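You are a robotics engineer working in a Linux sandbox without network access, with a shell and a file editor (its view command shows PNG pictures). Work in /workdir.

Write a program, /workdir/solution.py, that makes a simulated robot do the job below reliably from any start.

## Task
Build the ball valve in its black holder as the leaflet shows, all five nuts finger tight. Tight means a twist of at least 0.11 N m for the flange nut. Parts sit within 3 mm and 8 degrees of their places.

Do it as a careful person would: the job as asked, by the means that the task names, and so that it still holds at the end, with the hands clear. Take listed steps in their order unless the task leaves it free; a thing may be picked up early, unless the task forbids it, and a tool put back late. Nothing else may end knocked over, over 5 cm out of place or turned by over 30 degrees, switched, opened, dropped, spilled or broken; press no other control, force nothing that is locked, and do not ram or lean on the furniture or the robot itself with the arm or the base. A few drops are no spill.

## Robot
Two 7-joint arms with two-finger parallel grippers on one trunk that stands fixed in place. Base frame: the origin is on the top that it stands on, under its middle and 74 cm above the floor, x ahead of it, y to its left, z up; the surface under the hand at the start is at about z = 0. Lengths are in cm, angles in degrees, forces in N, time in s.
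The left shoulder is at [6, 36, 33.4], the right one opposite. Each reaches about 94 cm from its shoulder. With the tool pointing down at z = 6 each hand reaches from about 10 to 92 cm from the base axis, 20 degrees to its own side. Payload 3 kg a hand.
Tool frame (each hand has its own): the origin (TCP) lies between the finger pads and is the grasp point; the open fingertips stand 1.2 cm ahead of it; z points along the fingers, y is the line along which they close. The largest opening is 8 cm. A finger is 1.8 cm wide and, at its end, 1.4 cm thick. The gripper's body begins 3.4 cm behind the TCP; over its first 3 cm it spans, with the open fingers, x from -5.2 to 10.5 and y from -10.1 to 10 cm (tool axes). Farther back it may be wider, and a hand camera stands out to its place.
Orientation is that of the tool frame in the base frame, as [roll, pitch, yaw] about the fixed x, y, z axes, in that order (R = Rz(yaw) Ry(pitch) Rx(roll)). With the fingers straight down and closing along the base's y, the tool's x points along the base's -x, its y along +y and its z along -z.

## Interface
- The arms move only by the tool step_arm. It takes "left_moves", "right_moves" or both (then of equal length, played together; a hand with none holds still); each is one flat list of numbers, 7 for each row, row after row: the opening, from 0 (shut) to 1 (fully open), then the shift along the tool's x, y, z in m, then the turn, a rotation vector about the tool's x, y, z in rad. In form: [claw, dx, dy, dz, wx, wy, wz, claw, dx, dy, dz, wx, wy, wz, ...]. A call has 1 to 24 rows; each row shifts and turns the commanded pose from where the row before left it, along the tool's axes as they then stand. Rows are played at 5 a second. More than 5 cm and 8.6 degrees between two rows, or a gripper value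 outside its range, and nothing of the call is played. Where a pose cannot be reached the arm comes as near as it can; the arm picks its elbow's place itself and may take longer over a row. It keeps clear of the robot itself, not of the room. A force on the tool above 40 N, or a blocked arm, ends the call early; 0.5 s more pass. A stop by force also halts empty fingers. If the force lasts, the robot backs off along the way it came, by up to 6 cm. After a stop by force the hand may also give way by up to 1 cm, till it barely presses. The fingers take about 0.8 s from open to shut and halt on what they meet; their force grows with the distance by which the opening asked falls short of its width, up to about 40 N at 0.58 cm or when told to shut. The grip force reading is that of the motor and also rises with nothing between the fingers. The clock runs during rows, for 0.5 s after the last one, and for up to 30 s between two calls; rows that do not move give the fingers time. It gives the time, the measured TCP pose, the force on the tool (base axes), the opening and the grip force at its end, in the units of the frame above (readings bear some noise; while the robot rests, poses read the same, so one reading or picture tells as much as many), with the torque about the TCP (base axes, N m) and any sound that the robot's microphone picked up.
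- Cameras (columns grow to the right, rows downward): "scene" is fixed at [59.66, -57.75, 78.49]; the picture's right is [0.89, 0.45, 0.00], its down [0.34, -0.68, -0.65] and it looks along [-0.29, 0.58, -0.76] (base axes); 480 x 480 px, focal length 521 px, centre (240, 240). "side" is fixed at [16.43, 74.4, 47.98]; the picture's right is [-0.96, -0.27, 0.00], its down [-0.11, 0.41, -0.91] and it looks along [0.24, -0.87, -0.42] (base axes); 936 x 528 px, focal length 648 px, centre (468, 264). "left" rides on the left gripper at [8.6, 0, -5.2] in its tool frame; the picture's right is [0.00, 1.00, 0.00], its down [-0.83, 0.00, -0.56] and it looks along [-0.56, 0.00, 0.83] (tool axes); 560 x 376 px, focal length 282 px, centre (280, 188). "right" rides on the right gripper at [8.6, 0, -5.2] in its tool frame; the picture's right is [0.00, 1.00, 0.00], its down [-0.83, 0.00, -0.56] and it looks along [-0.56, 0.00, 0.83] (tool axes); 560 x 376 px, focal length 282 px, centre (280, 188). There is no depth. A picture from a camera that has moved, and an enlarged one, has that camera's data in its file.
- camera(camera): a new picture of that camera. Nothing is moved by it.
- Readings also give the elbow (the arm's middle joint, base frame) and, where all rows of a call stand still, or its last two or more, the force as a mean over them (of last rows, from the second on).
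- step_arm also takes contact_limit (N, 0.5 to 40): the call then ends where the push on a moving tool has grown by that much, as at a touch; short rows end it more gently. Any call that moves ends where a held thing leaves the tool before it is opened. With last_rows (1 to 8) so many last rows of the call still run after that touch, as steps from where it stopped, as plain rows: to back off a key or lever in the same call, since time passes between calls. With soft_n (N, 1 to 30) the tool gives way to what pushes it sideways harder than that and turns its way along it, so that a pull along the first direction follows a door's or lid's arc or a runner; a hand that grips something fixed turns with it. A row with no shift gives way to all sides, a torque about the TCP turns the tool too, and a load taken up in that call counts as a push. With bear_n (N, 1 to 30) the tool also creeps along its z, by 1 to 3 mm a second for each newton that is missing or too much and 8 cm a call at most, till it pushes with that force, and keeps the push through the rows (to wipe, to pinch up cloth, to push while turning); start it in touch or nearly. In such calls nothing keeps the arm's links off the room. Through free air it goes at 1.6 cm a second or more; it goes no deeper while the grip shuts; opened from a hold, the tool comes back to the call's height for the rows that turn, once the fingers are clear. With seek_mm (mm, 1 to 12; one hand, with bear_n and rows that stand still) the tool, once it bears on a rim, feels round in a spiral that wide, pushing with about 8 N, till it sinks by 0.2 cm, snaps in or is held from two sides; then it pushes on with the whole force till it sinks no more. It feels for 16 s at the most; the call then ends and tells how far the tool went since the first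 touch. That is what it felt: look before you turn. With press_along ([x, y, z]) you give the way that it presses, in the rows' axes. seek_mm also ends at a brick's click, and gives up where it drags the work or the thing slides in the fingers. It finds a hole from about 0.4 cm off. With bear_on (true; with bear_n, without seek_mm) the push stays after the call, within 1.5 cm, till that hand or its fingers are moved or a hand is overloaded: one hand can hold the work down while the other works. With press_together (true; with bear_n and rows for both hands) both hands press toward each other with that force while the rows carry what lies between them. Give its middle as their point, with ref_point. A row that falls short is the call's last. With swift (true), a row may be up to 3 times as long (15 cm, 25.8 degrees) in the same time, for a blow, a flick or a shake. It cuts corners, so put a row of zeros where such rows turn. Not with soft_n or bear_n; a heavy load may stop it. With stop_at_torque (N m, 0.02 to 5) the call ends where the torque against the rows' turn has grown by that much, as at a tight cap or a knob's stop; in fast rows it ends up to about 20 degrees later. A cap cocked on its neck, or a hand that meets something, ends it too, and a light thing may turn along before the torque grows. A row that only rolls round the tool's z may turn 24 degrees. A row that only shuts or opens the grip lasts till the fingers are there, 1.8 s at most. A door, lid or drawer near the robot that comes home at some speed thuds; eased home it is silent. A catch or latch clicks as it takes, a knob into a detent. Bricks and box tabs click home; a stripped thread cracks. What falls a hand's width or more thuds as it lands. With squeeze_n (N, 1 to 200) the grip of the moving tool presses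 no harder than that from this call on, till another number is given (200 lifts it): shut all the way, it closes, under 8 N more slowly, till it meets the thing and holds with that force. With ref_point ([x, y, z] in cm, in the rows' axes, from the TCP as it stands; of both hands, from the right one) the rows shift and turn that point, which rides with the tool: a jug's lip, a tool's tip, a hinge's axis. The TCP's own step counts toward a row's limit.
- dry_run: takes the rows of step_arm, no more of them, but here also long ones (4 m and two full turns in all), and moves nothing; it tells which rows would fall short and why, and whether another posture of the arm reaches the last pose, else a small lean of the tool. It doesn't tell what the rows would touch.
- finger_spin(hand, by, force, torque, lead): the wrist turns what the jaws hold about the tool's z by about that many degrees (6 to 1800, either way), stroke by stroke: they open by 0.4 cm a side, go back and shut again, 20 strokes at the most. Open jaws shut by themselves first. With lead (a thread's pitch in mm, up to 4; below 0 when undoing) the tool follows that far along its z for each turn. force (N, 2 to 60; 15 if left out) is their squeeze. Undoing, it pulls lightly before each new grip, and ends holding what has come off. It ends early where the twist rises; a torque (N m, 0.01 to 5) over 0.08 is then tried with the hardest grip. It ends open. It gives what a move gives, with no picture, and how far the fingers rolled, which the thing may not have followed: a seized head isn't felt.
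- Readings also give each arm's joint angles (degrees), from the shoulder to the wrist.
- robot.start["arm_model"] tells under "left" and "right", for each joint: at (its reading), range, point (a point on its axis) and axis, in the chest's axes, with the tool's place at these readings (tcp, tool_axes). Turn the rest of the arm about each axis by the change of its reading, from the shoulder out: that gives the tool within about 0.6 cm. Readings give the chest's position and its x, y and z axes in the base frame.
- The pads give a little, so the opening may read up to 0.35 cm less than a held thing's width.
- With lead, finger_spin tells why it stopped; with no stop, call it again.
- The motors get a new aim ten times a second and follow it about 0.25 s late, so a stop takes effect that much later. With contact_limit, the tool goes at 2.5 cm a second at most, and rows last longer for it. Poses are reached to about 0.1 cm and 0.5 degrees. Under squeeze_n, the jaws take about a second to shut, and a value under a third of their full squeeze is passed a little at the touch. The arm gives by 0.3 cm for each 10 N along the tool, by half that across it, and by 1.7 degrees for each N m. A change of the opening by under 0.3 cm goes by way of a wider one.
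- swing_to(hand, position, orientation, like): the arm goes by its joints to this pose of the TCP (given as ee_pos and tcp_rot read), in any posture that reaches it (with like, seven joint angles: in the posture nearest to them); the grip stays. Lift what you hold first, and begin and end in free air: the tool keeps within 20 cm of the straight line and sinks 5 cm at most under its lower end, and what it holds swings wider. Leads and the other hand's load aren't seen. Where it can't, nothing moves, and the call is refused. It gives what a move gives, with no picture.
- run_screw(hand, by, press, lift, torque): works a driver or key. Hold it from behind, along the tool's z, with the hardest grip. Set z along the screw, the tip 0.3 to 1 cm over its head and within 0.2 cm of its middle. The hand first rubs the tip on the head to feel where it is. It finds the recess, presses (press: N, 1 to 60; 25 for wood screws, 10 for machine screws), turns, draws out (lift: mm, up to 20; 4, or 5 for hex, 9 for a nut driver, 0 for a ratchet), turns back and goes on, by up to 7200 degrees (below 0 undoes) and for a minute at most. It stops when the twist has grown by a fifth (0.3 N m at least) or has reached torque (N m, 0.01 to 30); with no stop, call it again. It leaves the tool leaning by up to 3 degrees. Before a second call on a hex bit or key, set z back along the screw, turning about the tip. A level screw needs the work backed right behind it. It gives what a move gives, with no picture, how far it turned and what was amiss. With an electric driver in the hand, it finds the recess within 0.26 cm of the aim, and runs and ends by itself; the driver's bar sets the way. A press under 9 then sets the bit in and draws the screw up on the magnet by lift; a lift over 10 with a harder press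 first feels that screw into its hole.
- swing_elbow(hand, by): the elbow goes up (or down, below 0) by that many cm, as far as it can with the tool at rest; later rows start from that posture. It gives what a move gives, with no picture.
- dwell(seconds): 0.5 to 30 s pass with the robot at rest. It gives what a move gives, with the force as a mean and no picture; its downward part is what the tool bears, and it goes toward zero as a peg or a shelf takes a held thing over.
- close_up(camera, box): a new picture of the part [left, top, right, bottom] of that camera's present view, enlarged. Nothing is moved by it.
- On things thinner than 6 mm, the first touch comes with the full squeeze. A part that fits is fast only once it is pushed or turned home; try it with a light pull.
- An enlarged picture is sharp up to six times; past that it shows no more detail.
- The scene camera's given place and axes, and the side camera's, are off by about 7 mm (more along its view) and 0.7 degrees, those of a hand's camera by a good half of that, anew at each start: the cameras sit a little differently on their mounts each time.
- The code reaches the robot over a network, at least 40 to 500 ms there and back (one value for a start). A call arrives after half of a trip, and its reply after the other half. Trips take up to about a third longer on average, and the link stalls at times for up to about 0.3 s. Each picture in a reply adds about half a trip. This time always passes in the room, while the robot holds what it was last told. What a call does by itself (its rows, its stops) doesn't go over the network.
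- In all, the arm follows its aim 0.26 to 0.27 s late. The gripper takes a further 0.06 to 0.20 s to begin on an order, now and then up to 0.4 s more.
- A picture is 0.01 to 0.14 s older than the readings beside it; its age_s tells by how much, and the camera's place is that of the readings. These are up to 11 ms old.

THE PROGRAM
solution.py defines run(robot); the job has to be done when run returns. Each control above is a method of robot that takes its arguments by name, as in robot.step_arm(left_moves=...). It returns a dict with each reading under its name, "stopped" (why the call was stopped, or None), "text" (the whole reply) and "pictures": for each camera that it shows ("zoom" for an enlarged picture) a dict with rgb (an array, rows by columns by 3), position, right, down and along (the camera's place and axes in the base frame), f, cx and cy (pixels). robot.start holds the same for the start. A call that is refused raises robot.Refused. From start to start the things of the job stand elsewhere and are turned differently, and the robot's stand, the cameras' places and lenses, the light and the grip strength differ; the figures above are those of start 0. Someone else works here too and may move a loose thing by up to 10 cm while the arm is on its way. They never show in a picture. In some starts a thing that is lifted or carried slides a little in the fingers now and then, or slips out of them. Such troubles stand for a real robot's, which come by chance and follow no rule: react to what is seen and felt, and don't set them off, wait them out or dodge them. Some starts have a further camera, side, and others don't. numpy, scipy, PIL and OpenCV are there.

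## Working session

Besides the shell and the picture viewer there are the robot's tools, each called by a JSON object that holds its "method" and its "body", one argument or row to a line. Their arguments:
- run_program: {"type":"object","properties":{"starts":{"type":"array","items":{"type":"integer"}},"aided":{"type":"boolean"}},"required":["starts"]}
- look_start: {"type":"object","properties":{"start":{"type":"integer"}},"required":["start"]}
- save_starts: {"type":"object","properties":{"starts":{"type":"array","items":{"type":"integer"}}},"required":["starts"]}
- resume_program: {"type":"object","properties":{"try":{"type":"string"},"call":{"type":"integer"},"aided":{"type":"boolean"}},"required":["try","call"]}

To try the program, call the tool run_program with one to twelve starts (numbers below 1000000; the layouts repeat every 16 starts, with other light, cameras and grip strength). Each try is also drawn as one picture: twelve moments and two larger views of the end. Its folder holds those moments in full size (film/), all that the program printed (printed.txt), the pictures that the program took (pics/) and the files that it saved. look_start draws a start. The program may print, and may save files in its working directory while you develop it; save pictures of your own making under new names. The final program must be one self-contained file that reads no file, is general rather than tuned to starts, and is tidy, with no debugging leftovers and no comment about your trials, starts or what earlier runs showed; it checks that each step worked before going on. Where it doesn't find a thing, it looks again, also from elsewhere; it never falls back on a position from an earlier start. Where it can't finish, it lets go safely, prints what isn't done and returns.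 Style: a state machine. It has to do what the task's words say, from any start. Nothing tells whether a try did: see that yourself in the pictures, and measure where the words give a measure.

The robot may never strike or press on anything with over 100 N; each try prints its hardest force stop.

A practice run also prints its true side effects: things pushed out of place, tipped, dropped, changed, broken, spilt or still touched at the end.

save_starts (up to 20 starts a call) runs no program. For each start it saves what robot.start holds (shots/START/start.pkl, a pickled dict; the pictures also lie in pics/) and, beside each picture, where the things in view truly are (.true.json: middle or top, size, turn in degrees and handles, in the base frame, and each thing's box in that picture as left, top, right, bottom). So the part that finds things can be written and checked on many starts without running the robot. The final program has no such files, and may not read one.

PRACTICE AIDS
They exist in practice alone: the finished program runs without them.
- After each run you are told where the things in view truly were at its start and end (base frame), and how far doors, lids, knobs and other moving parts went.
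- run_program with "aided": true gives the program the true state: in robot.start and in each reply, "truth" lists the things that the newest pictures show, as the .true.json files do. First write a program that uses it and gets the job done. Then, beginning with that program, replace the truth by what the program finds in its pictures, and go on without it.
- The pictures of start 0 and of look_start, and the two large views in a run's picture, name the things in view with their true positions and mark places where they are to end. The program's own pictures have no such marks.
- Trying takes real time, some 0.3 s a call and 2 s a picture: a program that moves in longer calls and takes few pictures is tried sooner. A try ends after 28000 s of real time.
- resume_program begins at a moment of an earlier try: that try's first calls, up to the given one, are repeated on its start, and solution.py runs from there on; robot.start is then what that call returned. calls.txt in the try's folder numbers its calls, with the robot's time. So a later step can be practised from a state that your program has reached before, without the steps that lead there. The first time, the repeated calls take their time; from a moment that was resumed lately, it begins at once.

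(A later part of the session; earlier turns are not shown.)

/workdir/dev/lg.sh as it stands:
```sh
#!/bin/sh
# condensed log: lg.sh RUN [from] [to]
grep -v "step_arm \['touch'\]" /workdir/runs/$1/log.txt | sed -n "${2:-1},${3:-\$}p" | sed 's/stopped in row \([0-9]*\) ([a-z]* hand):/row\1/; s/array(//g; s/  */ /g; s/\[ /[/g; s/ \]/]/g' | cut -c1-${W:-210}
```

{"method": "run_program", "body": {
  "starts": [51,55,49,53,63,54,58,59],
  "aided": true
}}

```text
start 51: the program ran to its end; ended at 2168 s after 991 calls; force stops 0; side effects: none; picture: runs/025_start51/film.png
truly, at the start (base frame, cm): valve seat middle [24.5, 22.5, 2.7], turned -90.0 degrees; valve seat middle [24.5, 29.0, 2.7], turned -90.0 degrees; valve ball middle [17.5, 13.0, 5.8], turned -48.0 degrees; thrust washer middle [32.0, 22.5, 1.8], turned -90.0 degrees; bonnet gasket middle [33.5, 33.8, 1.7], turned -90.0 degrees; valve bonnet middle [20.7, -34.1, 2.2], turned -71.0 degrees; packing ring middle [30.3, -21.5, 1.2], turned -95.0 degrees; gland bush middle [35.2, -8.9, 1.4], turned 21.0 degrees; valve lever middle [36.1, -18.9, 1.7], turned -79.0 degrees; steel washer middle [38.8, 24.2, 0.9], turned -92.0 degrees; flange nut middle [8.0, 8.5, 0.6], turned -54.0 degrees; flange nut middle [45.7, -36.6, 0.6], turned -68.0 degrees; flange nut middle [17.7, -24.9, 0.8], turned -96.0 degrees; flange nut middle [50.3, -20.3, 0.6], turned -21.0 degrees; flange nut middle [29.0, -40.6, 0.6], turned -18.0 degrees; leaflet middle [58.1, 4.7, 13.3], turned -89.0 degrees
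truly, at the end (base frame, cm): valve seat middle [31.0, 7.9, 4.0], turned -91.0 degrees; valve seat middle [31.0, 4.1, 4.0], turned -90.0 degrees; valve ball middle [31.0, 5.9, 7.4], turned -93.0 degrees; thrust washer middle [31.0, 5.9, 6.1], turned -67.0 degrees; bonnet gasket middle [31.0, 6.0, 6.4], turned 90.0 degrees; valve bonnet middle [31.0, 6.0, 8.1], turned -90.0 degrees; packing ring middle [31.0, 6.0, 8.8], turned -35.0 degrees; gland bush middle [31.0, 5.9, 9.9], turned 32.0 degrees; valve lever middle [31.2, 0.9, 11.0], turned -88.0 degrees; steel washer middle [31.0, 5.9, 11.7], turned -129.0 degrees; flange nut middle [32.9, 2.5, 8.0], turned -129.0 degrees; flange nut middle [29.1, 2.5, 8.0], turned -14.0 degrees; flange nut middle [31.0, 5.9, 12.4], turned -39.0 degrees; flange nut middle [29.1, 9.5, 8.0], turned -11.0 degrees; flange nut middle [32.9, 9.5, 8.0], turned -72.0 degrees
The valve is built.
left: 0 sim 2168 cpu 179

start 55: the program ran to its end; ended at 538 s after 353 calls; force stops 0; side effects: bv gasket is still touched; picture: runs/025_start55/film.png
truly, at the start (base frame, cm): valve seat middle [24.5, 22.5, 2.7], turned -90.0 degrees; valve seat middle [24.5, 29.0, 2.7], turned -90.0 degrees; valve ball middle [10.6, 22.7, 5.8], turned 83.0 degrees; thrust washer middle [32.0, 22.5, 1.8], turned -90.0 degrees; bonnet gasket middle [37.6, 35.7, 1.5], turned -88.0 degrees; valve bonnet middle [10.7, 9.8, 1.6], turned 27.0 degrees; packing ring middle [46.1, -26.5, 0.4], turned 80.0 degrees; gland bush middle [41.3, -36.1, 0.6], turned 121.0 degrees; valve lever middle [40.0, -18.4, 1.9], turned -89.0 degrees; steel washer middle [31.9, 26.7, 0.9], turned -95.0 degrees; flange nut middle [21.2, -19.8,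 1.4], turned -167.0 degrees; flange nut middle [42.3, 1.6, 0.6], turned 3.0 degrees; flange nut middle [21.7, 7.5, 0.6], turned -117.0 degrees; flange nut middle [50.2, -25.2, 0.6], turned 134.0 degrees; flange nut middle [21.7, 1.6, 0.6], turned 100.0 degrees; leaflet middle [57.6, 3.3, 13.3], turned -95.0 degrees
truly, at the end (base frame, cm): valve seat middle [31.0, 7.9, 4.0], turned -90.0 degrees; valve seat middle [31.0, 4.1, 4.0], turned -90.0 degrees; valve ball middle [31.0, 6.0, 7.4], turned 99.0 degrees; thrust washer middle [31.1, 6.0, 6.0], turned -118.0 degrees; bonnet gasket middle [31.1, 5.9, 10.3], turned -88.0 degrees; valve bonnet middle [10.7, 9.8, 1.6], turned 27.0 degrees; packing ring middle [46.1, -26.5, 0.4], turned 80.0 degrees; gland bush middle [41.3, -36.1, 0.6], turned 121.0 degrees; valve lever middle [40.0, -18.4, 1.9], turned -89.0 degrees; steel washer middle [31.9, 26.7, 0.9], turned -95.0 degrees; flange nut middle [21.2, -19.8, 1.4], turned -167.0 degrees; flange nut middle [42.3, 1.6, 0.6], turned 3.0 degrees; flange nut middle [21.7, 7.5, 0.6], turned -117.0 degrees; flange nut middle [50.2, -25.2, 0.6], turned 134.0 degrees; flange nut middle [21.7, 1.6, 0.6], turned 100.0 degrees; ball valve housing middle [31.0, 6.0, 5.0], turned -90.0 degrees
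gasket: it slipped out
gasket: it does not go in
gasket: there is no place to lay it
gasket: there is no place to lay it
gasket: there is no place to lay it
gasket: there is no place to lay it
gasket: there is no place to lay it
left: 11 sim 538 cpu 109

start 49: the program ran to its end; ended at 2999 s after 1564 calls; force stops 0; side effects: bv nut4 on the floor; picture: runs/025_start49/film.png
truly, at the start (base frame, cm): valve seat middle [29.5, 27.5, 2.7], turned -90.0 degrees; valve seat middle [29.5, 34.0, 2.7], turned -90.0 degrees; valve ball middle [31.7, 46.7, 6.6], turned -8.0 degrees; thrust washer middle [37.0, 27.5, 1.8], turned -90.0 degrees; bonnet gasket middle [40.5, 37.6, 1.8], turned -92.0 degrees; valve bonnet middle [24.0, -24.9, 2.3], turned -178.0 degrees; packing ring middle [39.9, -1.1, 1.0], turned -6.0 degrees; gland bush middle [42.7, -5.4, 1.4], turned -178.0 degrees; valve lever middle [43.7, -17.3, 2.1], turned -96.0 degrees; steel washer middle [44.8, 29.4, 0.9], turned -88.0 degrees; flange nut middle [20.7, 17.2, 0.6], turned -172.0 degrees; flange nut middle [50.4, -25.4, 0.6], turned 171.0 degrees; flange nut middle [34.5, -15.8, 1.4], turned 73.0 degrees; flange nut middle [17.0, -29.0, 0.6], turned -19.0 degrees; flange nut middle [49.0, -3.1, 0.8], turned 176.0 degrees; leaflet middle [59.6, 20.9, 13.3], turned -89.0 degrees
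truly, at the end (base frame, cm): valve seat middle [36.0, 12.9, 4.0], turned -91.0 degrees; valve seat middle [35.9, 9.1, 4.0], turned -91.0 degrees; valve ball middle [36.0, 10.9, 7.4], turned -90.0 degrees; thrust washer middle [36.0, 11.0, 6.1], turned -124.0 degrees; bonnet gasket middle [36.0, 11.1, 6.4], turned -90.0 degrees; valve bonnet middle [36.0, 10.9, 8.1], turned -91.0 degrees; packing ring middle [36.0, 10.9, 8.8], turned -18.0 degrees; gland bush middle [36.0, 10.9, 9.9], turned -148.0 degrees; valve lever middle [36.0, 5.9, 10.5], turned -90.0 degrees; steel washer middle [36.0, 10.7, 11.8], turned -132.0 degrees; flange nut middle [37.9, 7.5, 8.0], turned 107.0 degrees; flange nut middle [34.1, 14.5, 8.0], turned -75.0 degrees; flange nut middle [34.1, 7.5, 8.0], turned 107.0 degrees; flange nut middle [37.9, 14.5, 8.0], turned 37.0 degrees; flange nut middle [25.3, 34.6, -73.2], turned 152.0 degrees; ball valve housing middle [36.0, 11.0, 5.0], turned -91.0 degrees
nut: it slipped out
nut: it cannot be reached
nut: it cannot be reached
nut: it cannot be reached
nut: no nut is to be seen
nut: the grip missed
nut: it cannot be reached
nut: it cannot be reached
nut: it cannot be reached
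nut: it cannot be reached
nut: it cannot be reached
left: 1 sim 2999 cpu 525

start 53: the program ran to its end; ended at 2389 s after 1294 calls; force stops 1, the hardest at 40 N; side effects: none; picture: runs/025_start53/film.png
truly, at the start (base frame, cm): valve seat middle [29.5, 27.5, 2.7], turned -90.0 degrees; valve seat middle [29.5, 34.0, 2.7], turned -90.0 degrees; valve ball middle [29.4, 45.9, 6.6], turned -176.0 degrees; thrust washer middle [37.0, 27.5, 1.8], turned -90.0 degrees; bonnet gasket middle [40.5, 37.3, 1.8], turned -65.0 degrees; valve bonnet middle [22.0, 19.5, 2.0], turned 75.0 degrees; packing ring middle [44.6, 3.0, 0.4], turned 111.0 degrees; gland bush middle [21.6, -19.6, 0.6], turned -174.0 degrees; valve lever middle [33.4, -18.5, 1.3], turned -63.0 degrees; steel washer middle [43.2, 29.2, 0.9], turned -97.0 degrees; flange nut middle [36.2, -0.2, 0.8], turned -3.0 degrees; flange nut middle [52.7, -13.1, 0.6], turned -124.0 degrees; flange nut middle [27.7, -7.1, 1.4], turned 33.0 degrees; flange nut middle [26.5, 8.1, 0.6], turned -134.0 degrees; flange nut middle [49.3, -14.4, 0.8], turned 168.0 degrees; leaflet middle [59.4, 12.4, 13.3], turned -91.0 degrees
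truly, at the end (base frame, cm): valve seat middle [35.9, 12.9, 4.0], turned -90.0 degrees; valve seat middle [35.9, 9.1, 4.0], turned -90.0 degrees; valve ball middle [36.0, 10.9, 7.4], turned -92.0 degrees; thrust washer middle [36.0, 10.9, 6.1], turned -61.0 degrees; bonnet gasket middle [35.9, 11.0, 6.4], turned -91.0 degrees; valve bonnet middle [35.9, 11.0, 8.1], turned 89.0 degrees; packing ring middle [36.0, 10.9, 8.8], turned 132.0 degrees; gland bush middle [36.0, 10.9, 9.9], turned -147.0 degrees; valve lever middle [36.2, 5.9, 11.0], turned -88.0 degrees; steel washer middle [36.0, 10.9, 11.7], turned 180.0 degrees; flange nut middle [37.9, 7.5, 8.0], turned 49.0 degrees; flange nut middle [37.9, 14.5, 8.0], turned -133.0 degrees; flange nut middle [34.1, 7.5, 8.0], turned 45.0 degrees; flange nut middle [34.1, 14.5, 8.0], turned 168.0 degrees; flange nut middle [36.0, 10.8, 12.4], turned 83.0 degrees
gland bush: it has moved
steel washer: it cannot be reached
steel washer: it cannot be reached
nut: it cannot be reached
The valve is built.
left: 0 sim 2389 cpu 341

start 63: the program ran to its end; ended at 702 s after 350 calls; force stops 1, the hardest at 40 N; side effects: none; picture: runs/025_start63/film.png
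truly, at the start (base frame, cm): valve seat middle [15.6, -2.1, 2.7], turned -45.0 degrees; valve seat middle [11.0, 2.5, 2.7], turned -45.0 degrees; valve ball middle [2.1, -14.9, 5.8], turned -33.0 degrees; thrust washer middle [20.9, 3.2, 1.8], turned -45.0 degrees; bonnet gasket middle [12.8, 16.6, 1.5], turned -48.0 degrees; valve bonnet middle [16.8, -13.9, 1.6], turned 68.0 degrees; packing ring middle [28.2, -22.7, 0.4], turned 170.0 degrees; gland bush middle [40.7, -15.9, 0.6], turned -154.0 degrees; valve lever middle [52.3, -23.6, 1.3], turned -42.0 degrees; steel washer middle [21.3, 9.2, 0.9], turned -34.0 degrees; flange nut middle [56.4, -47.6, 0.6], turned 121.0 degrees; flange nut middle [49.9, -34.9, 1.4], turned 51.0 degrees; flange nut middle [41.6, -47.2, 0.6], turned -110.0 degrees; flange nut middle [43.3, -22.6, 1.4], turned -26.0 degrees; flange nut middle [29.6, -36.6, 0.6], turned 79.0 degrees; leaflet middle [52.0, 4.3, 13.3], turned -45.0 degrees
truly, at the end (base frame, cm): valve seat middle [30.4, -7.9, 4.0], turned -45.0 degrees; valve seat middle [33.1, -10.5, 4.0], turned -45.0 degrees; valve ball middle [9.6, -19.3, 1.2], turned 137.0 degrees; thrust washer middle [20.9, 3.2, 1.8], turned -45.0 degrees; bonnet gasket middle [12.8, 16.6, 1.5], turned -48.0 degrees; valve bonnet middle [16.8, -13.9, 1.6], turned 68.0 degrees; packing ring middle [28.2, -22.7, 0.4], turned 170.0 degrees; gland bush middle [40.7, -15.9, 0.6], turned -154.0 degrees; valve lever middle [52.3, -23.6, 1.3], turned -42.0 degrees; steel washer middle [21.3, 9.2, 0.9], turned -34.0 degrees; flange nut middle [56.4, -47.6, 0.6], turned 121.0 degrees; flange nut middle [49.9, -34.9, 1.4], turned 51.0 degrees; flange nut middle [41.6, -47.2, 0.6], turned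 -110.0 degrees; flange nut middle [43.3, -22.6, 1.4], turned -26.0 degrees; flange nut middle [29.6, -36.6, 0.6], turned 79.0 degrees; ball valve housing middle [31.8, -9.2, 5.0], turned -45.0 degrees
ball: it slipped out
ball: it cannot be reached
ball: it cannot be reached
ball: it cannot be reached
ball: it cannot be reached
ball: it cannot be reached
ball: it cannot be reached
left: 13 sim 702 cpu 158

start 54: the program ran to its end; ended at 1225 s after 568 calls; force stops 1, the hardest at 40 N; side effects: bv body tipped; picture: runs/025_start54/film.png
truly, at the start (base frame, cm): valve seat middle [24.5, 22.5, 2.7], turned -90.0 degrees; valve seat middle [24.5, 29.0, 2.7], turned -90.0 degrees; valve ball middle [35.9, 42.3, 6.6], turned -125.0 degrees; thrust washer middle [32.0, 22.5, 1.8], turned -90.0 degrees; bonnet gasket middle [34.9, 30.7, 1.5], turned -89.0 degrees; valve bonnet middle [12.9, 5.5, 1.6], turned -169.0 degrees; packing ring middle [37.8, -31.9, 1.2], turned 52.0 degrees; gland bush middle [37.6, -3.6, 0.6], turned -41.0 degrees; valve lever middle [36.7, -21.4, 1.7], turned -82.0 degrees; steel washer middle [36.7, 22.2, 0.9], turned -95.0 degrees; flange nut middle [33.2, 17.3, 0.8], turned -10.0 degrees; flange nut middle [12.5, -5.9, 0.6], turned -158.0 degrees; flange nut middle [27.9, -33.2, 1.0], turned -112.0 degrees; flange nut middle [18.8, -6.4, 1.0], turned 62.0 degrees; flange nut middle [23.3, -15.2, 1.4], turned 132.0 degrees; leaflet middle [58.6, 0.0, 13.3], turned -92.0 degrees
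truly, at the end (base frame, cm): valve seat middle [46.3, -10.1, 2.7], turned -79.0 degrees; valve seat middle [47.0, -13.9, 2.6], turned -79.0 degrees; valve ball middle [43.3, -12.3, 2.6], turned -82.0 degrees; thrust washer middle [44.2, -12.2, 2.5], turned 98.0 degrees; bonnet gasket middle [43.8, -12.5, 2.9], turned 95.0 degrees; valve bonnet middle [12.9, 5.5, 1.6], turned -169.0 degrees; packing ring middle [37.8, -31.9, 1.2], turned 52.0 degrees; gland bush middle [37.6, -3.6, 0.6], turned -41.0 degrees; valve lever middle [36.7, -21.4, 1.7], turned -82.0 degrees; steel washer middle [36.7, 22.2, 0.9], turned -95.0 degrees; flange nut middle [33.2, 17.3, 0.8], turned -10.0 degrees; flange nut middle [12.5, -5.9, 0.6], turned -158.0 degrees; flange nut middle [27.9, -33.2, 1.0], turned -112.0 degrees; flange nut middle [18.8, -6.4, 1.0], turned 62.0 degrees; flange nut middle [23.3, -15.2, 1.4], turned 132.0 degrees
gasket: the grip missed
gasket: it has shifted in the fingers
gasket: it slipped out
gasket: no gasket is to be seen
gasket: no gasket is to be seen
gasket: no gasket is to be seen
left: 11 sim 1224 cpu 342

start 58: the program ran to its end; ended at 2119 s after 1151 calls; force stops 1, the hardest at 40 N; side effects: none; picture: runs/025_start58/film.png
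truly, at the start (base frame, cm): valve seat middle [24.5, 12.5, 2.7], turned -90.0 degrees; valve seat middle [24.5, 19.0, 2.7], turned -90.0 degrees; valve ball middle [5.0, 20.6, 5.8], turned 126.0 degrees; thrust washer middle [32.0, 12.5, 1.8], turned -90.0 degrees; bonnet gasket middle [34.7, 26.3, 1.5], turned -112.0 degrees; valve bonnet middle [12.4, -2.5, 1.6], turned 159.0 degrees; packing ring middle [14.9, -12.1, 0.4], turned 9.0 degrees; gland bush middle [44.0, -37.7, 0.6], turned -93.0 degrees; valve lever middle [30.2, -32.9, 1.3], turned -99.0 degrees; steel washer middle [38.9, 16.0, 0.9], turned -85.0 degrees; flange nut middle [42.8, 2.4, 0.6], turned -39.0 degrees; flange nut middle [14.9, -17.1, 0.6], turned 113.0 degrees; flange nut middle [28.9, -47.1, 0.6], turned 35.0 degrees; flange nut middle [49.7, -33.1, 0.6], turned -63.0 degrees; flange nut middle [19.1, -10.9, 0.6], turned -132.0 degrees; leaflet middle [59.6, -9.0, 13.3], turned -90.0 degrees
truly, at the end (base frame, cm): valve seat middle [30.9, -2.1, 4.0], turned -90.0 degrees; valve seat middle [31.0, -5.9, 4.0], turned -90.0 degrees; valve ball middle [31.0, -4.1, 7.4], turned 86.0 degrees; thrust washer middle [31.0, -4.1, 6.1], turned -94.0 degrees; bonnet gasket middle [31.0, -4.0, 6.4], turned -90.0 degrees; valve bonnet middle [31.0, -4.1, 8.1], turned 90.0 degrees; packing ring middle [31.0, -4.1, 8.8], turned 56.0 degrees; gland bush middle [31.0, -4.1, 9.9], turned 0.0 degrees; valve lever middle [31.1, -9.1, 11.0], turned -89.0 degrees; steel washer middle [30.9, -4.2, 11.7], turned -84.0 degrees; flange nut middle [31.0, -4.2, 12.4], turned -98.0 degrees; flange nut middle [32.9, -7.5, 8.0], turned 168.0 degrees; flange nut middle [29.1, -7.5, 8.0], turned -174.0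 degrees; flange nut middle [32.9, -0.5, 8.0], turned -131.0 degrees; flange nut middle [29.1, -0.5, 8.0], turned 169.0 degrees
steel washer: no steel washer is to be seen
The valve is built.
left: 0 sim 2119 cpu 216

start 59: the program ran to its end; ended at 1961 s after 1044 calls; force stops 1, the hardest at 40 N; side effects: none; picture: runs/025_start59/film.png
truly, at the start (base frame, cm): valve seat middle [29.5, 22.5, 2.7], turned -90.0 degrees; valve seat middle [29.5, 29.0, 2.7], turned -90.0 degrees; valve ball middle [56.6, 31.8, 1.2], turned 83.0 degrees; thrust washer middle [37.0, 22.5, 1.8], turned -90.0 degrees; bonnet gasket middle [37.8, 35.8, 1.5], turned -94.0 degrees; valve bonnet middle [25.4, -11.7, 2.4], turned -35.0 degrees; packing ring middle [24.4, -3.1, 0.4], turned -80.0 degrees; gland bush middle [41.8, -8.3, 1.4], turned 149.0 degrees; valve lever middle [43.4, -22.9, 2.1], turned -94.0 degrees; steel washer middle [41.7, 26.7, 0.9], turned -95.0 degrees; flange nut middle [51.2, -28.5, 0.6], turned 58.0 degrees; flange nut middle [34.7, -19.5, 1.4], turned -98.0 degrees; flange nut middle [24.7, 12.0, 0.6], turned 175.0 degrees; flange nut middle [35.8, -28.2, 1.4], turned -22.0 degrees; flange nut middle [19.4, -26.6, 0.6], turned 115.0 degrees; leaflet middle [60.6, -3.2, 13.3], turned -93.0 degrees
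truly, at the end (base frame, cm): valve seat middle [36.0, 7.9, 4.0], turned -90.0 degrees; valve seat middle [36.0, 4.1, 4.0], turned -91.0 degrees; valve ball middle [36.0, 5.9, 7.4], turned 89.0 degrees; thrust washer middle [36.0, 5.9, 6.1], turned -77.0 degrees; bonnet gasket middle [36.0, 6.0, 6.4], turned 90.0 degrees; valve bonnet middle [36.0, 6.0, 8.1], turned -90.0 degrees; packing ring middle [36.1, 5.9, 8.8], turned -51.0 degrees; gland bush middle [36.1, 5.9, 9.9], turned -170.0 degrees; valve lever middle [36.2, 0.9, 11.0], turned -88.0 degrees; steel washer middle [36.0, 5.9, 11.7], turned -134.0 degrees; flange nut middle [34.1, 9.5, 8.0], turned 105.0 degrees; flange nut middle [37.9, 9.5, 8.0], turned -14.0 degrees; flange nut middle [34.1, 2.5, 8.0], turned 165.0 degrees; flange nut middle [36.0, 5.9, 12.4], turned 25.0 degrees; flange nut middle [37.9, 2.5, 8.0], turned 168.0 degrees
nut: it has moved
steel washer: it slipped out
The valve is built.
left: 0 sim 1960 cpu 215
```

```bash
cd /workdir; W=230 sh dev/lg.sh 025_start54 | grep -v "head pan\|RECOVER" | awk '/FIND gasket/{p=1} p' | head -48
```

```text
[228 446s] FIND gasket cpu 89 real 512 rss 288
[233 452s] examine gasket True [69, 70] [-24.64 3.88 1.41] yaw -179.0 tilt 10.7 {'gasket': 1.1} | gasket [-24.7 3.9 1.5] y0 t11
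[233 452s] PICK gasket cpu 90 real 518 rss 288
[236 461s] approach 2 #0 right cost 3.7 lean 0 yaw 91 lift 0.36 w 5.60
[242 468s] ! step_arm ['row1 the force on the tool passed its limit at 40 N (the readings are from after the stop); the commanded pose is now the measured one']
[242 468s] shut -> 6.64 G 0 [-0.1, 0.9, 0.7]
[243 469s] PRINT gasket: the grip missed
[243 469s] FIND gasket cpu 92 real 530 rss 288
[250 482s] examine gasket True [72, 73, 74] [-24.62 3.92 1.43] yaw 179.5 tilt 10.5 {'gasket': 0.97} | gasket [-24.6 3.9 1.5] y-1 t11
[250 482s] PICK gasket cpu 96 real 541 rss 288
[253 496s] approach 2 #0 right cost 4.3 lean 0 yaw -91 lift 0.32 w 5.60
[259 504s] shut -> 5.43 G 32 [0.7, 0.5, 3.7]
[259 504s] gripped 5.43 refit [-0.01 0. 0.01] err [0.09 -0.05 -0.11] F [0.7, 0.5, 3.7]
[262 506s] held v76 same [2.91 -0. 0.62] open 5.43 | [3. -0.1 0.5]
[262 506s] CARRY gasket cpu 98 real 557 rss 288
[269 521s] held v77 same [2.91 -0. 0.62] open 5.43 | [3. -0. 0.6]
[269 521s] INSERT gasket cpu 98 real 574 rss 288
[272 527s] NOT IN h 2.36 off [0.08 0.01] F [-0.5, -0.3, 0.2] T [0.02, 0.02, -0.02]
[274 528s] held v78 same [2.91 -0. 0.62] open 5.43 | [3. -0.1 0.5]
[277 534s] NOT IN h 2.26 off [0.06 0.07] F [0.2, 0.2, 0.0] T [0.0, 0.01, 0.0]
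[279 535s] held v79 same [2.91 -0. 0.62] open 5.43 | [2.9 -0.1 0.5]
[282 543s] in h 1.05 off [0.03 0.08] F [-0.6, 0.4, 1.5] T [-0.03, 0.0, 0.0]
[283 544s] CHECK gasket cpu 99 real 603 rss 288
[287 547s] stem [80, 81] top [0.07 -0.01 13.15] yaw -1.0 | ball [0. -0. 7.4] y0 t0
[287 547s] placed [80, 81] [-0.2 0. 8.1] yaw -0.5 tilt 6.8 h 1.70 merit 0.55 | gasket [-0.1 -0. 7.7] y179 t16
[290 553s] stem [80, 81, 82] top [0.07 -0.01 13.16] yaw -0.8 | ball [0. -0. 7.4] y0 t0
[290 553s] placed [80, 81, 82] [-0.08 -0.02 7.67] yaw -0.3 tilt 16.0 h 1.27 merit 1.02 | gasket [-0.1 -0. 7.7] y179 t16
[292 562s] stem [80, 81, 82, 83] top [0.04 -0.01 13.13] yaw 0.2 | ball [0. -0. 7.4] y0 t0
[292 562s] placed [80, 81, 82, 83] [-0.09 -0.02 7.66] yaw -0.3 tilt 16.0 h 1.26 merit 0.97 | gasket [-0.1 -0. 7.7] y179 t16
[294 566s] stem [80, 81, 82, 83, 84] top [0.05 -0. 13.13] yaw -0.0 | ball [0. -0. 7.4] y0 t0
[294 566s] placed [80, 81, 82, 83, 84] [-0.09 -0.01 7.67] yaw -0.4 tilt 16.0 h 1.27 merit 0.96 | gasket [-0.1 -0. 7.7] y179 t16
[294 566s] PICK gasket cpu 106 real 629 rss 288
[297 579s] approach 5 #0 right cost 1.7 lean 16 yaw 90 lift 0.08 w 5.60
[303 586s] shut -> 5.58 G 32 [-1.1, -0.7, 0.0]
[303 586s] gripped 5.58 refit [-0. 0.01 0.01] err [-0.08 0.04 0.08] F [-1.1, -0.7, 0.0]
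[306 589s] PRINT gasket: it has shifted in the fingers
[306 589s] PUT_DOWN gasket cpu 110 real 664 rss 288
[308 596s] ! step_arm ['heard: thud', 'row20 the held thing left the tool; the commanded pose is now the measured one']
[316 607s] survey 145 bonn1.03(1,-18) pack0.90(38,7) nut1.07(39,-3) nut1.14(12,-18) nut1.04(21,-8) nut0.90(-11,2) nut1.03(12,-12) stee0.99(-16,6) leve1.15(30,6) glan0.77(18,13) glan0.72(23,16) glan1.00(29,36) nut0.78(13,11) nut0.7
[316 607s] PRINT gasket: it slipped out
[316 607s] FIND gasket cpu 127 real 714 rss 313
[353 687s] survey 960 glan1.00(29,36) leve1.31(30,6) bonn0.97(1,-18) glan1.17(10,7) pack1.01(38,7) pack0.80(18,13) nut1.07(12,-12) nut0.99(12,-19) nut1.01(21,-8) nut0.97(-11,2) pack0.76(23,15) nut1.06(39,-3) nut0.88(15,11) stee1.0
[408 826s] survey 1536 leve1.18(30,6) bonn1.04(1,-18) pack1.01(38,7) nut1.10(39,-3) glan0.77(18,13) glan1.12(10,7) nut0.71(-11,2) nut1.03(21,-8) nut0.99(12,-18) nut0.77(22,12) stee0.91(-16,6) nut1.02(12,-11) nut1.02(29,36) nut0.74
[408 826s] PRINT gasket: no gasket is to be seen
[408 826s] FIND gasket cpu 199 real 959 rss 361
[432 891s] survey 960 nut1.02(29,36) nut0.93(64,39) glan0.83(-16,37) pack0.77(65,-30) leve1.09(30,6) bonn1.21(1,-18) nut0.85(18,13) pack1.00(38,7) glan0.91(10,6) nut1.11(21,-8) glan0.73(23,16) nut1.08(39,-3) nut0.71(22,12) nut1.02
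[450 956s] REFUSED swing_to left [-11.3 7. 37.] it found no way there; nothing moved
[450 956s] REFUSED swing_to left [-11.7 8.4 37.] it found no way there; nothing moved
```

```bash
cd /workdir; W=200 sh dev/lg.sh 025_start55 | grep -v "head pan\|RECOVER" | awk '/FIND gasket/{p=1} p' | head -64
```

```text
[228 361s] FIND gasket cpu 83 real 480 rss 287
[235 376s] examine gasket True [65, 66] [-29.69 6.62 1.45] yaw -177.6 tilt 10.3 {'gasket': 1.12} | gasket [-29.7 6.6 1.5] y2 t11
[235 376s] PICK gasket cpu 84 real 489 rss 287
[238 385s] approach 4 #0 left cost 3.9 lean 2 yaw -88 lift 0.36 w 5.60
[244 392s] shut -> 5.51 G 22 [-1.1, 0.4, 3.5]
[244 392s] gripped 5.51 refit [-0.03 0.01 0.01] err [0.05 -0.01 -0.11] F [-1.1, 0.4, 3.5]
[245 393s] ! step_arm ['row4 the held thing left the tool; the commanded pose is now the measured one']
[253 402s] survey 145 leve1.13(27,9) bonn0.96(-4,-21) pack1.02(32,15) glan1.15(42,10) nut1.02(31,19) nut1.11(4,11) nut1.01(-2,-9) nut1.02(5,-9) nut1.25(26,-10) nut1.11(7,-25) gask1.10(-29,7) stee0.98(
[253 402s] PRINT gasket: it slipped out
[253 402s] FIND gasket cpu 94 real 518 rss 287
[259 417s] examine gasket True [71, 72, 73] [-29.45 7.43 1.4] yaw 176.8 tilt 11.0 {'gasket': 0.97} | gasket [-29.5 7.4 1.5] y-2 t11
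[259 417s] PICK gasket cpu 98 real 530 rss 287
[265 438s] approach 3 #0 right cost 4.6 lean 0 yaw -93 lift 0.37 w 5.60
[271 445s] shut -> 5.48 G 22 [3.6, -0.1, 4.4]
[271 445s] gripped 5.48 refit [-0.01 -0. 0.01] err [-0.07 0.27 -0.1] F [3.6, -0.1, 4.4]
[274 447s] held v75 same [3.07 -0. 0.66] open 5.46 | [3.2 -0.1 0.5]
[274 447s] CARRY gasket cpu 99 real 549 rss 287
[278 453s] held v76 same [3.07 -0. 0.66] open 5.46 | [3.2 -0.1 0.6]
[278 453s] INSERT gasket cpu 100 real 555 rss 287
[281 458s] NOT IN h 2.31 off [0.03 -0.14] F [-0.5, -0.1, -0.2] T [0.02, 0.02, 0.02]
[283 459s] held v77 same [3.07 -0. 0.66] open 5.46 | [3.2 -0.1 0.6]
[286 464s] NOT IN h 2.33 off [-0.02 -0.05] F [0.6, -0.7, 0.3] T [0.01, 0.0, -0.05]
[288 465s] held v78 same [3.07 -0. 0.66] open 5.46 | [3.2 -0.2 0.6]
[291 470s] NOT IN h 2.39 off [0.04 0.1] F [0.3, 0.4, 0.2] T [-0.03, 0.0, -0.02]
[293 472s] held v79 same [3.07 -0. 0.66] open 5.46 | [3.2 -0.1 0.6]
[296 476s] NOT IN h 2.39 off [0.05 0.08] F [1.4, 0.2, 0.2] T [0.01, -0.01, 0.05]
[298 477s] held v80 same [3.07 -0. 0.66] open 5.46 | [3.2 -0.1 0.5]
[301 482s] NOT IN h 2.37 off [-0.1 0.] F [1.2, 0.5, 0.0] T [-0.04, -0.02, -0.01]
[303 483s] held v81 same [3.07 -0. 0.66] open 5.46 | [3.1 -0.1 0.6]
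[306 488s] NOT IN h 2.33 off [-0.07 -0.08] F [-0.1, 0.5, 0.5] T [0.01, -0.01, -0.02]
[308 489s] held v82 same [3.07 -0. 0.66] open 5.46 | [3.2 -0.1 0.5]
[311 494s] NOT IN h 2.34 off [0.03 -0.04] F [0.2, -0.6, 0.9] T [-0.01, -0.06, -0.01]
[313 495s] held v83 same [3.07 -0. 0.66] open 5.46 | [3.2 -0.1 0.5]
[316 500s] NOT IN h 2.33 off [0.03 -0.05] F [-0.4, -0.4, 0.2] T [-0.02, -0.02, 0.0]
[318 502s] held v84 same [3.07 -0. 0.66] open 5.46 | [3.2 -0.1 0.6]
[321 506s] NOT IN h 2.37 off [0.14 0.13] F [0.2, -0.8, 0.5] T [0.01, -0.02, 0.01]
[323 508s] held v85 same [3.07 -0. 0.66] open 5.46 | [3.2 -0.1 0.6]
[326 512s] NOT IN h 2.39 off [-0.05 0.07] F [0.6, 0.5, 0.2] T [-0.02, -0.01, 0.01]
[328 514s] held v86 same [3.07 -0. 0.66] open 5.46 | [3.2 -0.1 0.6]
[331 518s] NOT IN h 2.35 off [-0.11 0.03] F [-0.2, 0.4, 0.3] T [-0.02, 0.01, 0.01]
[333 519s] held v87 same [3.07 -0. 0.66] open 5.46 | [3.2 -0.1 0.6]
[336 524s] NOT IN h 2.32 off [-0.15 -0.07] F [0.0, -0.5, -0.2] T [0.02, 0.0, 0.01]
[338 525s] held v88 same [3.07 -0. 0.66] open 5.46 | [3.2 -0.1 0.6]
[341 530s] NOT IN h 2.16 off [0.06 -0.17] F [-0.2, -0.5, -0.2] T [0.0, 0.01, 0.05]
[343 532s] held v89 same [3.07 -0. 0.66] open 5.43 | [3.2 -0. 0.5]
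[346 537s] NOT IN h 2.32 off [0.18 -0.2] F [-0.8, -0.4, 0.7] T [-0.05, -0.03, 0.01]
[348 538s] held v90 same [3.07 -0. 0.66] open 5.43 | [3.2 -0.1 0.5]
[348 538s] PRINT gasket: it does not go in
[348 538s] PUT_DOWN gasket cpu 108 real 665 rss 287
[348 538s] PRINT gasket: there is no place to lay it
[348 538s] PUT_DOWN gasket cpu 108 real 665 rss 287
[348 538s] PRINT gasket: there is no place to lay it
[348 538s] PUT_DOWN gasket cpu 108 real 665 rss 287
[348 538s] PRINT gasket: there is no place to lay it
[348 538s] PUT_DOWN gasket cpu 108 real 665 rss 287
[348 538s] PRINT gasket: there is no place to lay it
[348 538s] PUT_DOWN gasket cpu 108 real 666 rss 287
[348 538s] PRINT gasket: there is no place to lay it
[348 538s] PRINT left: 11 sim 538 cpu 109
```

```bash
cd /workdir; wc -l src/*.py
```

```text
    94 src/a_head.py
   223 src/b_shapes.py
   153 src/c_parts.py
   233 src/d_vision.py
   267 src/e_finding.py
    64 src/f_kinematics.py
    58 src/g_terrain.py
   205 src/h_arm.py
   301 src/i_bench.py
   255 src/j_grips.py
    87 src/k_nuts.py
   528 src/l_job.py
  2468 total
```

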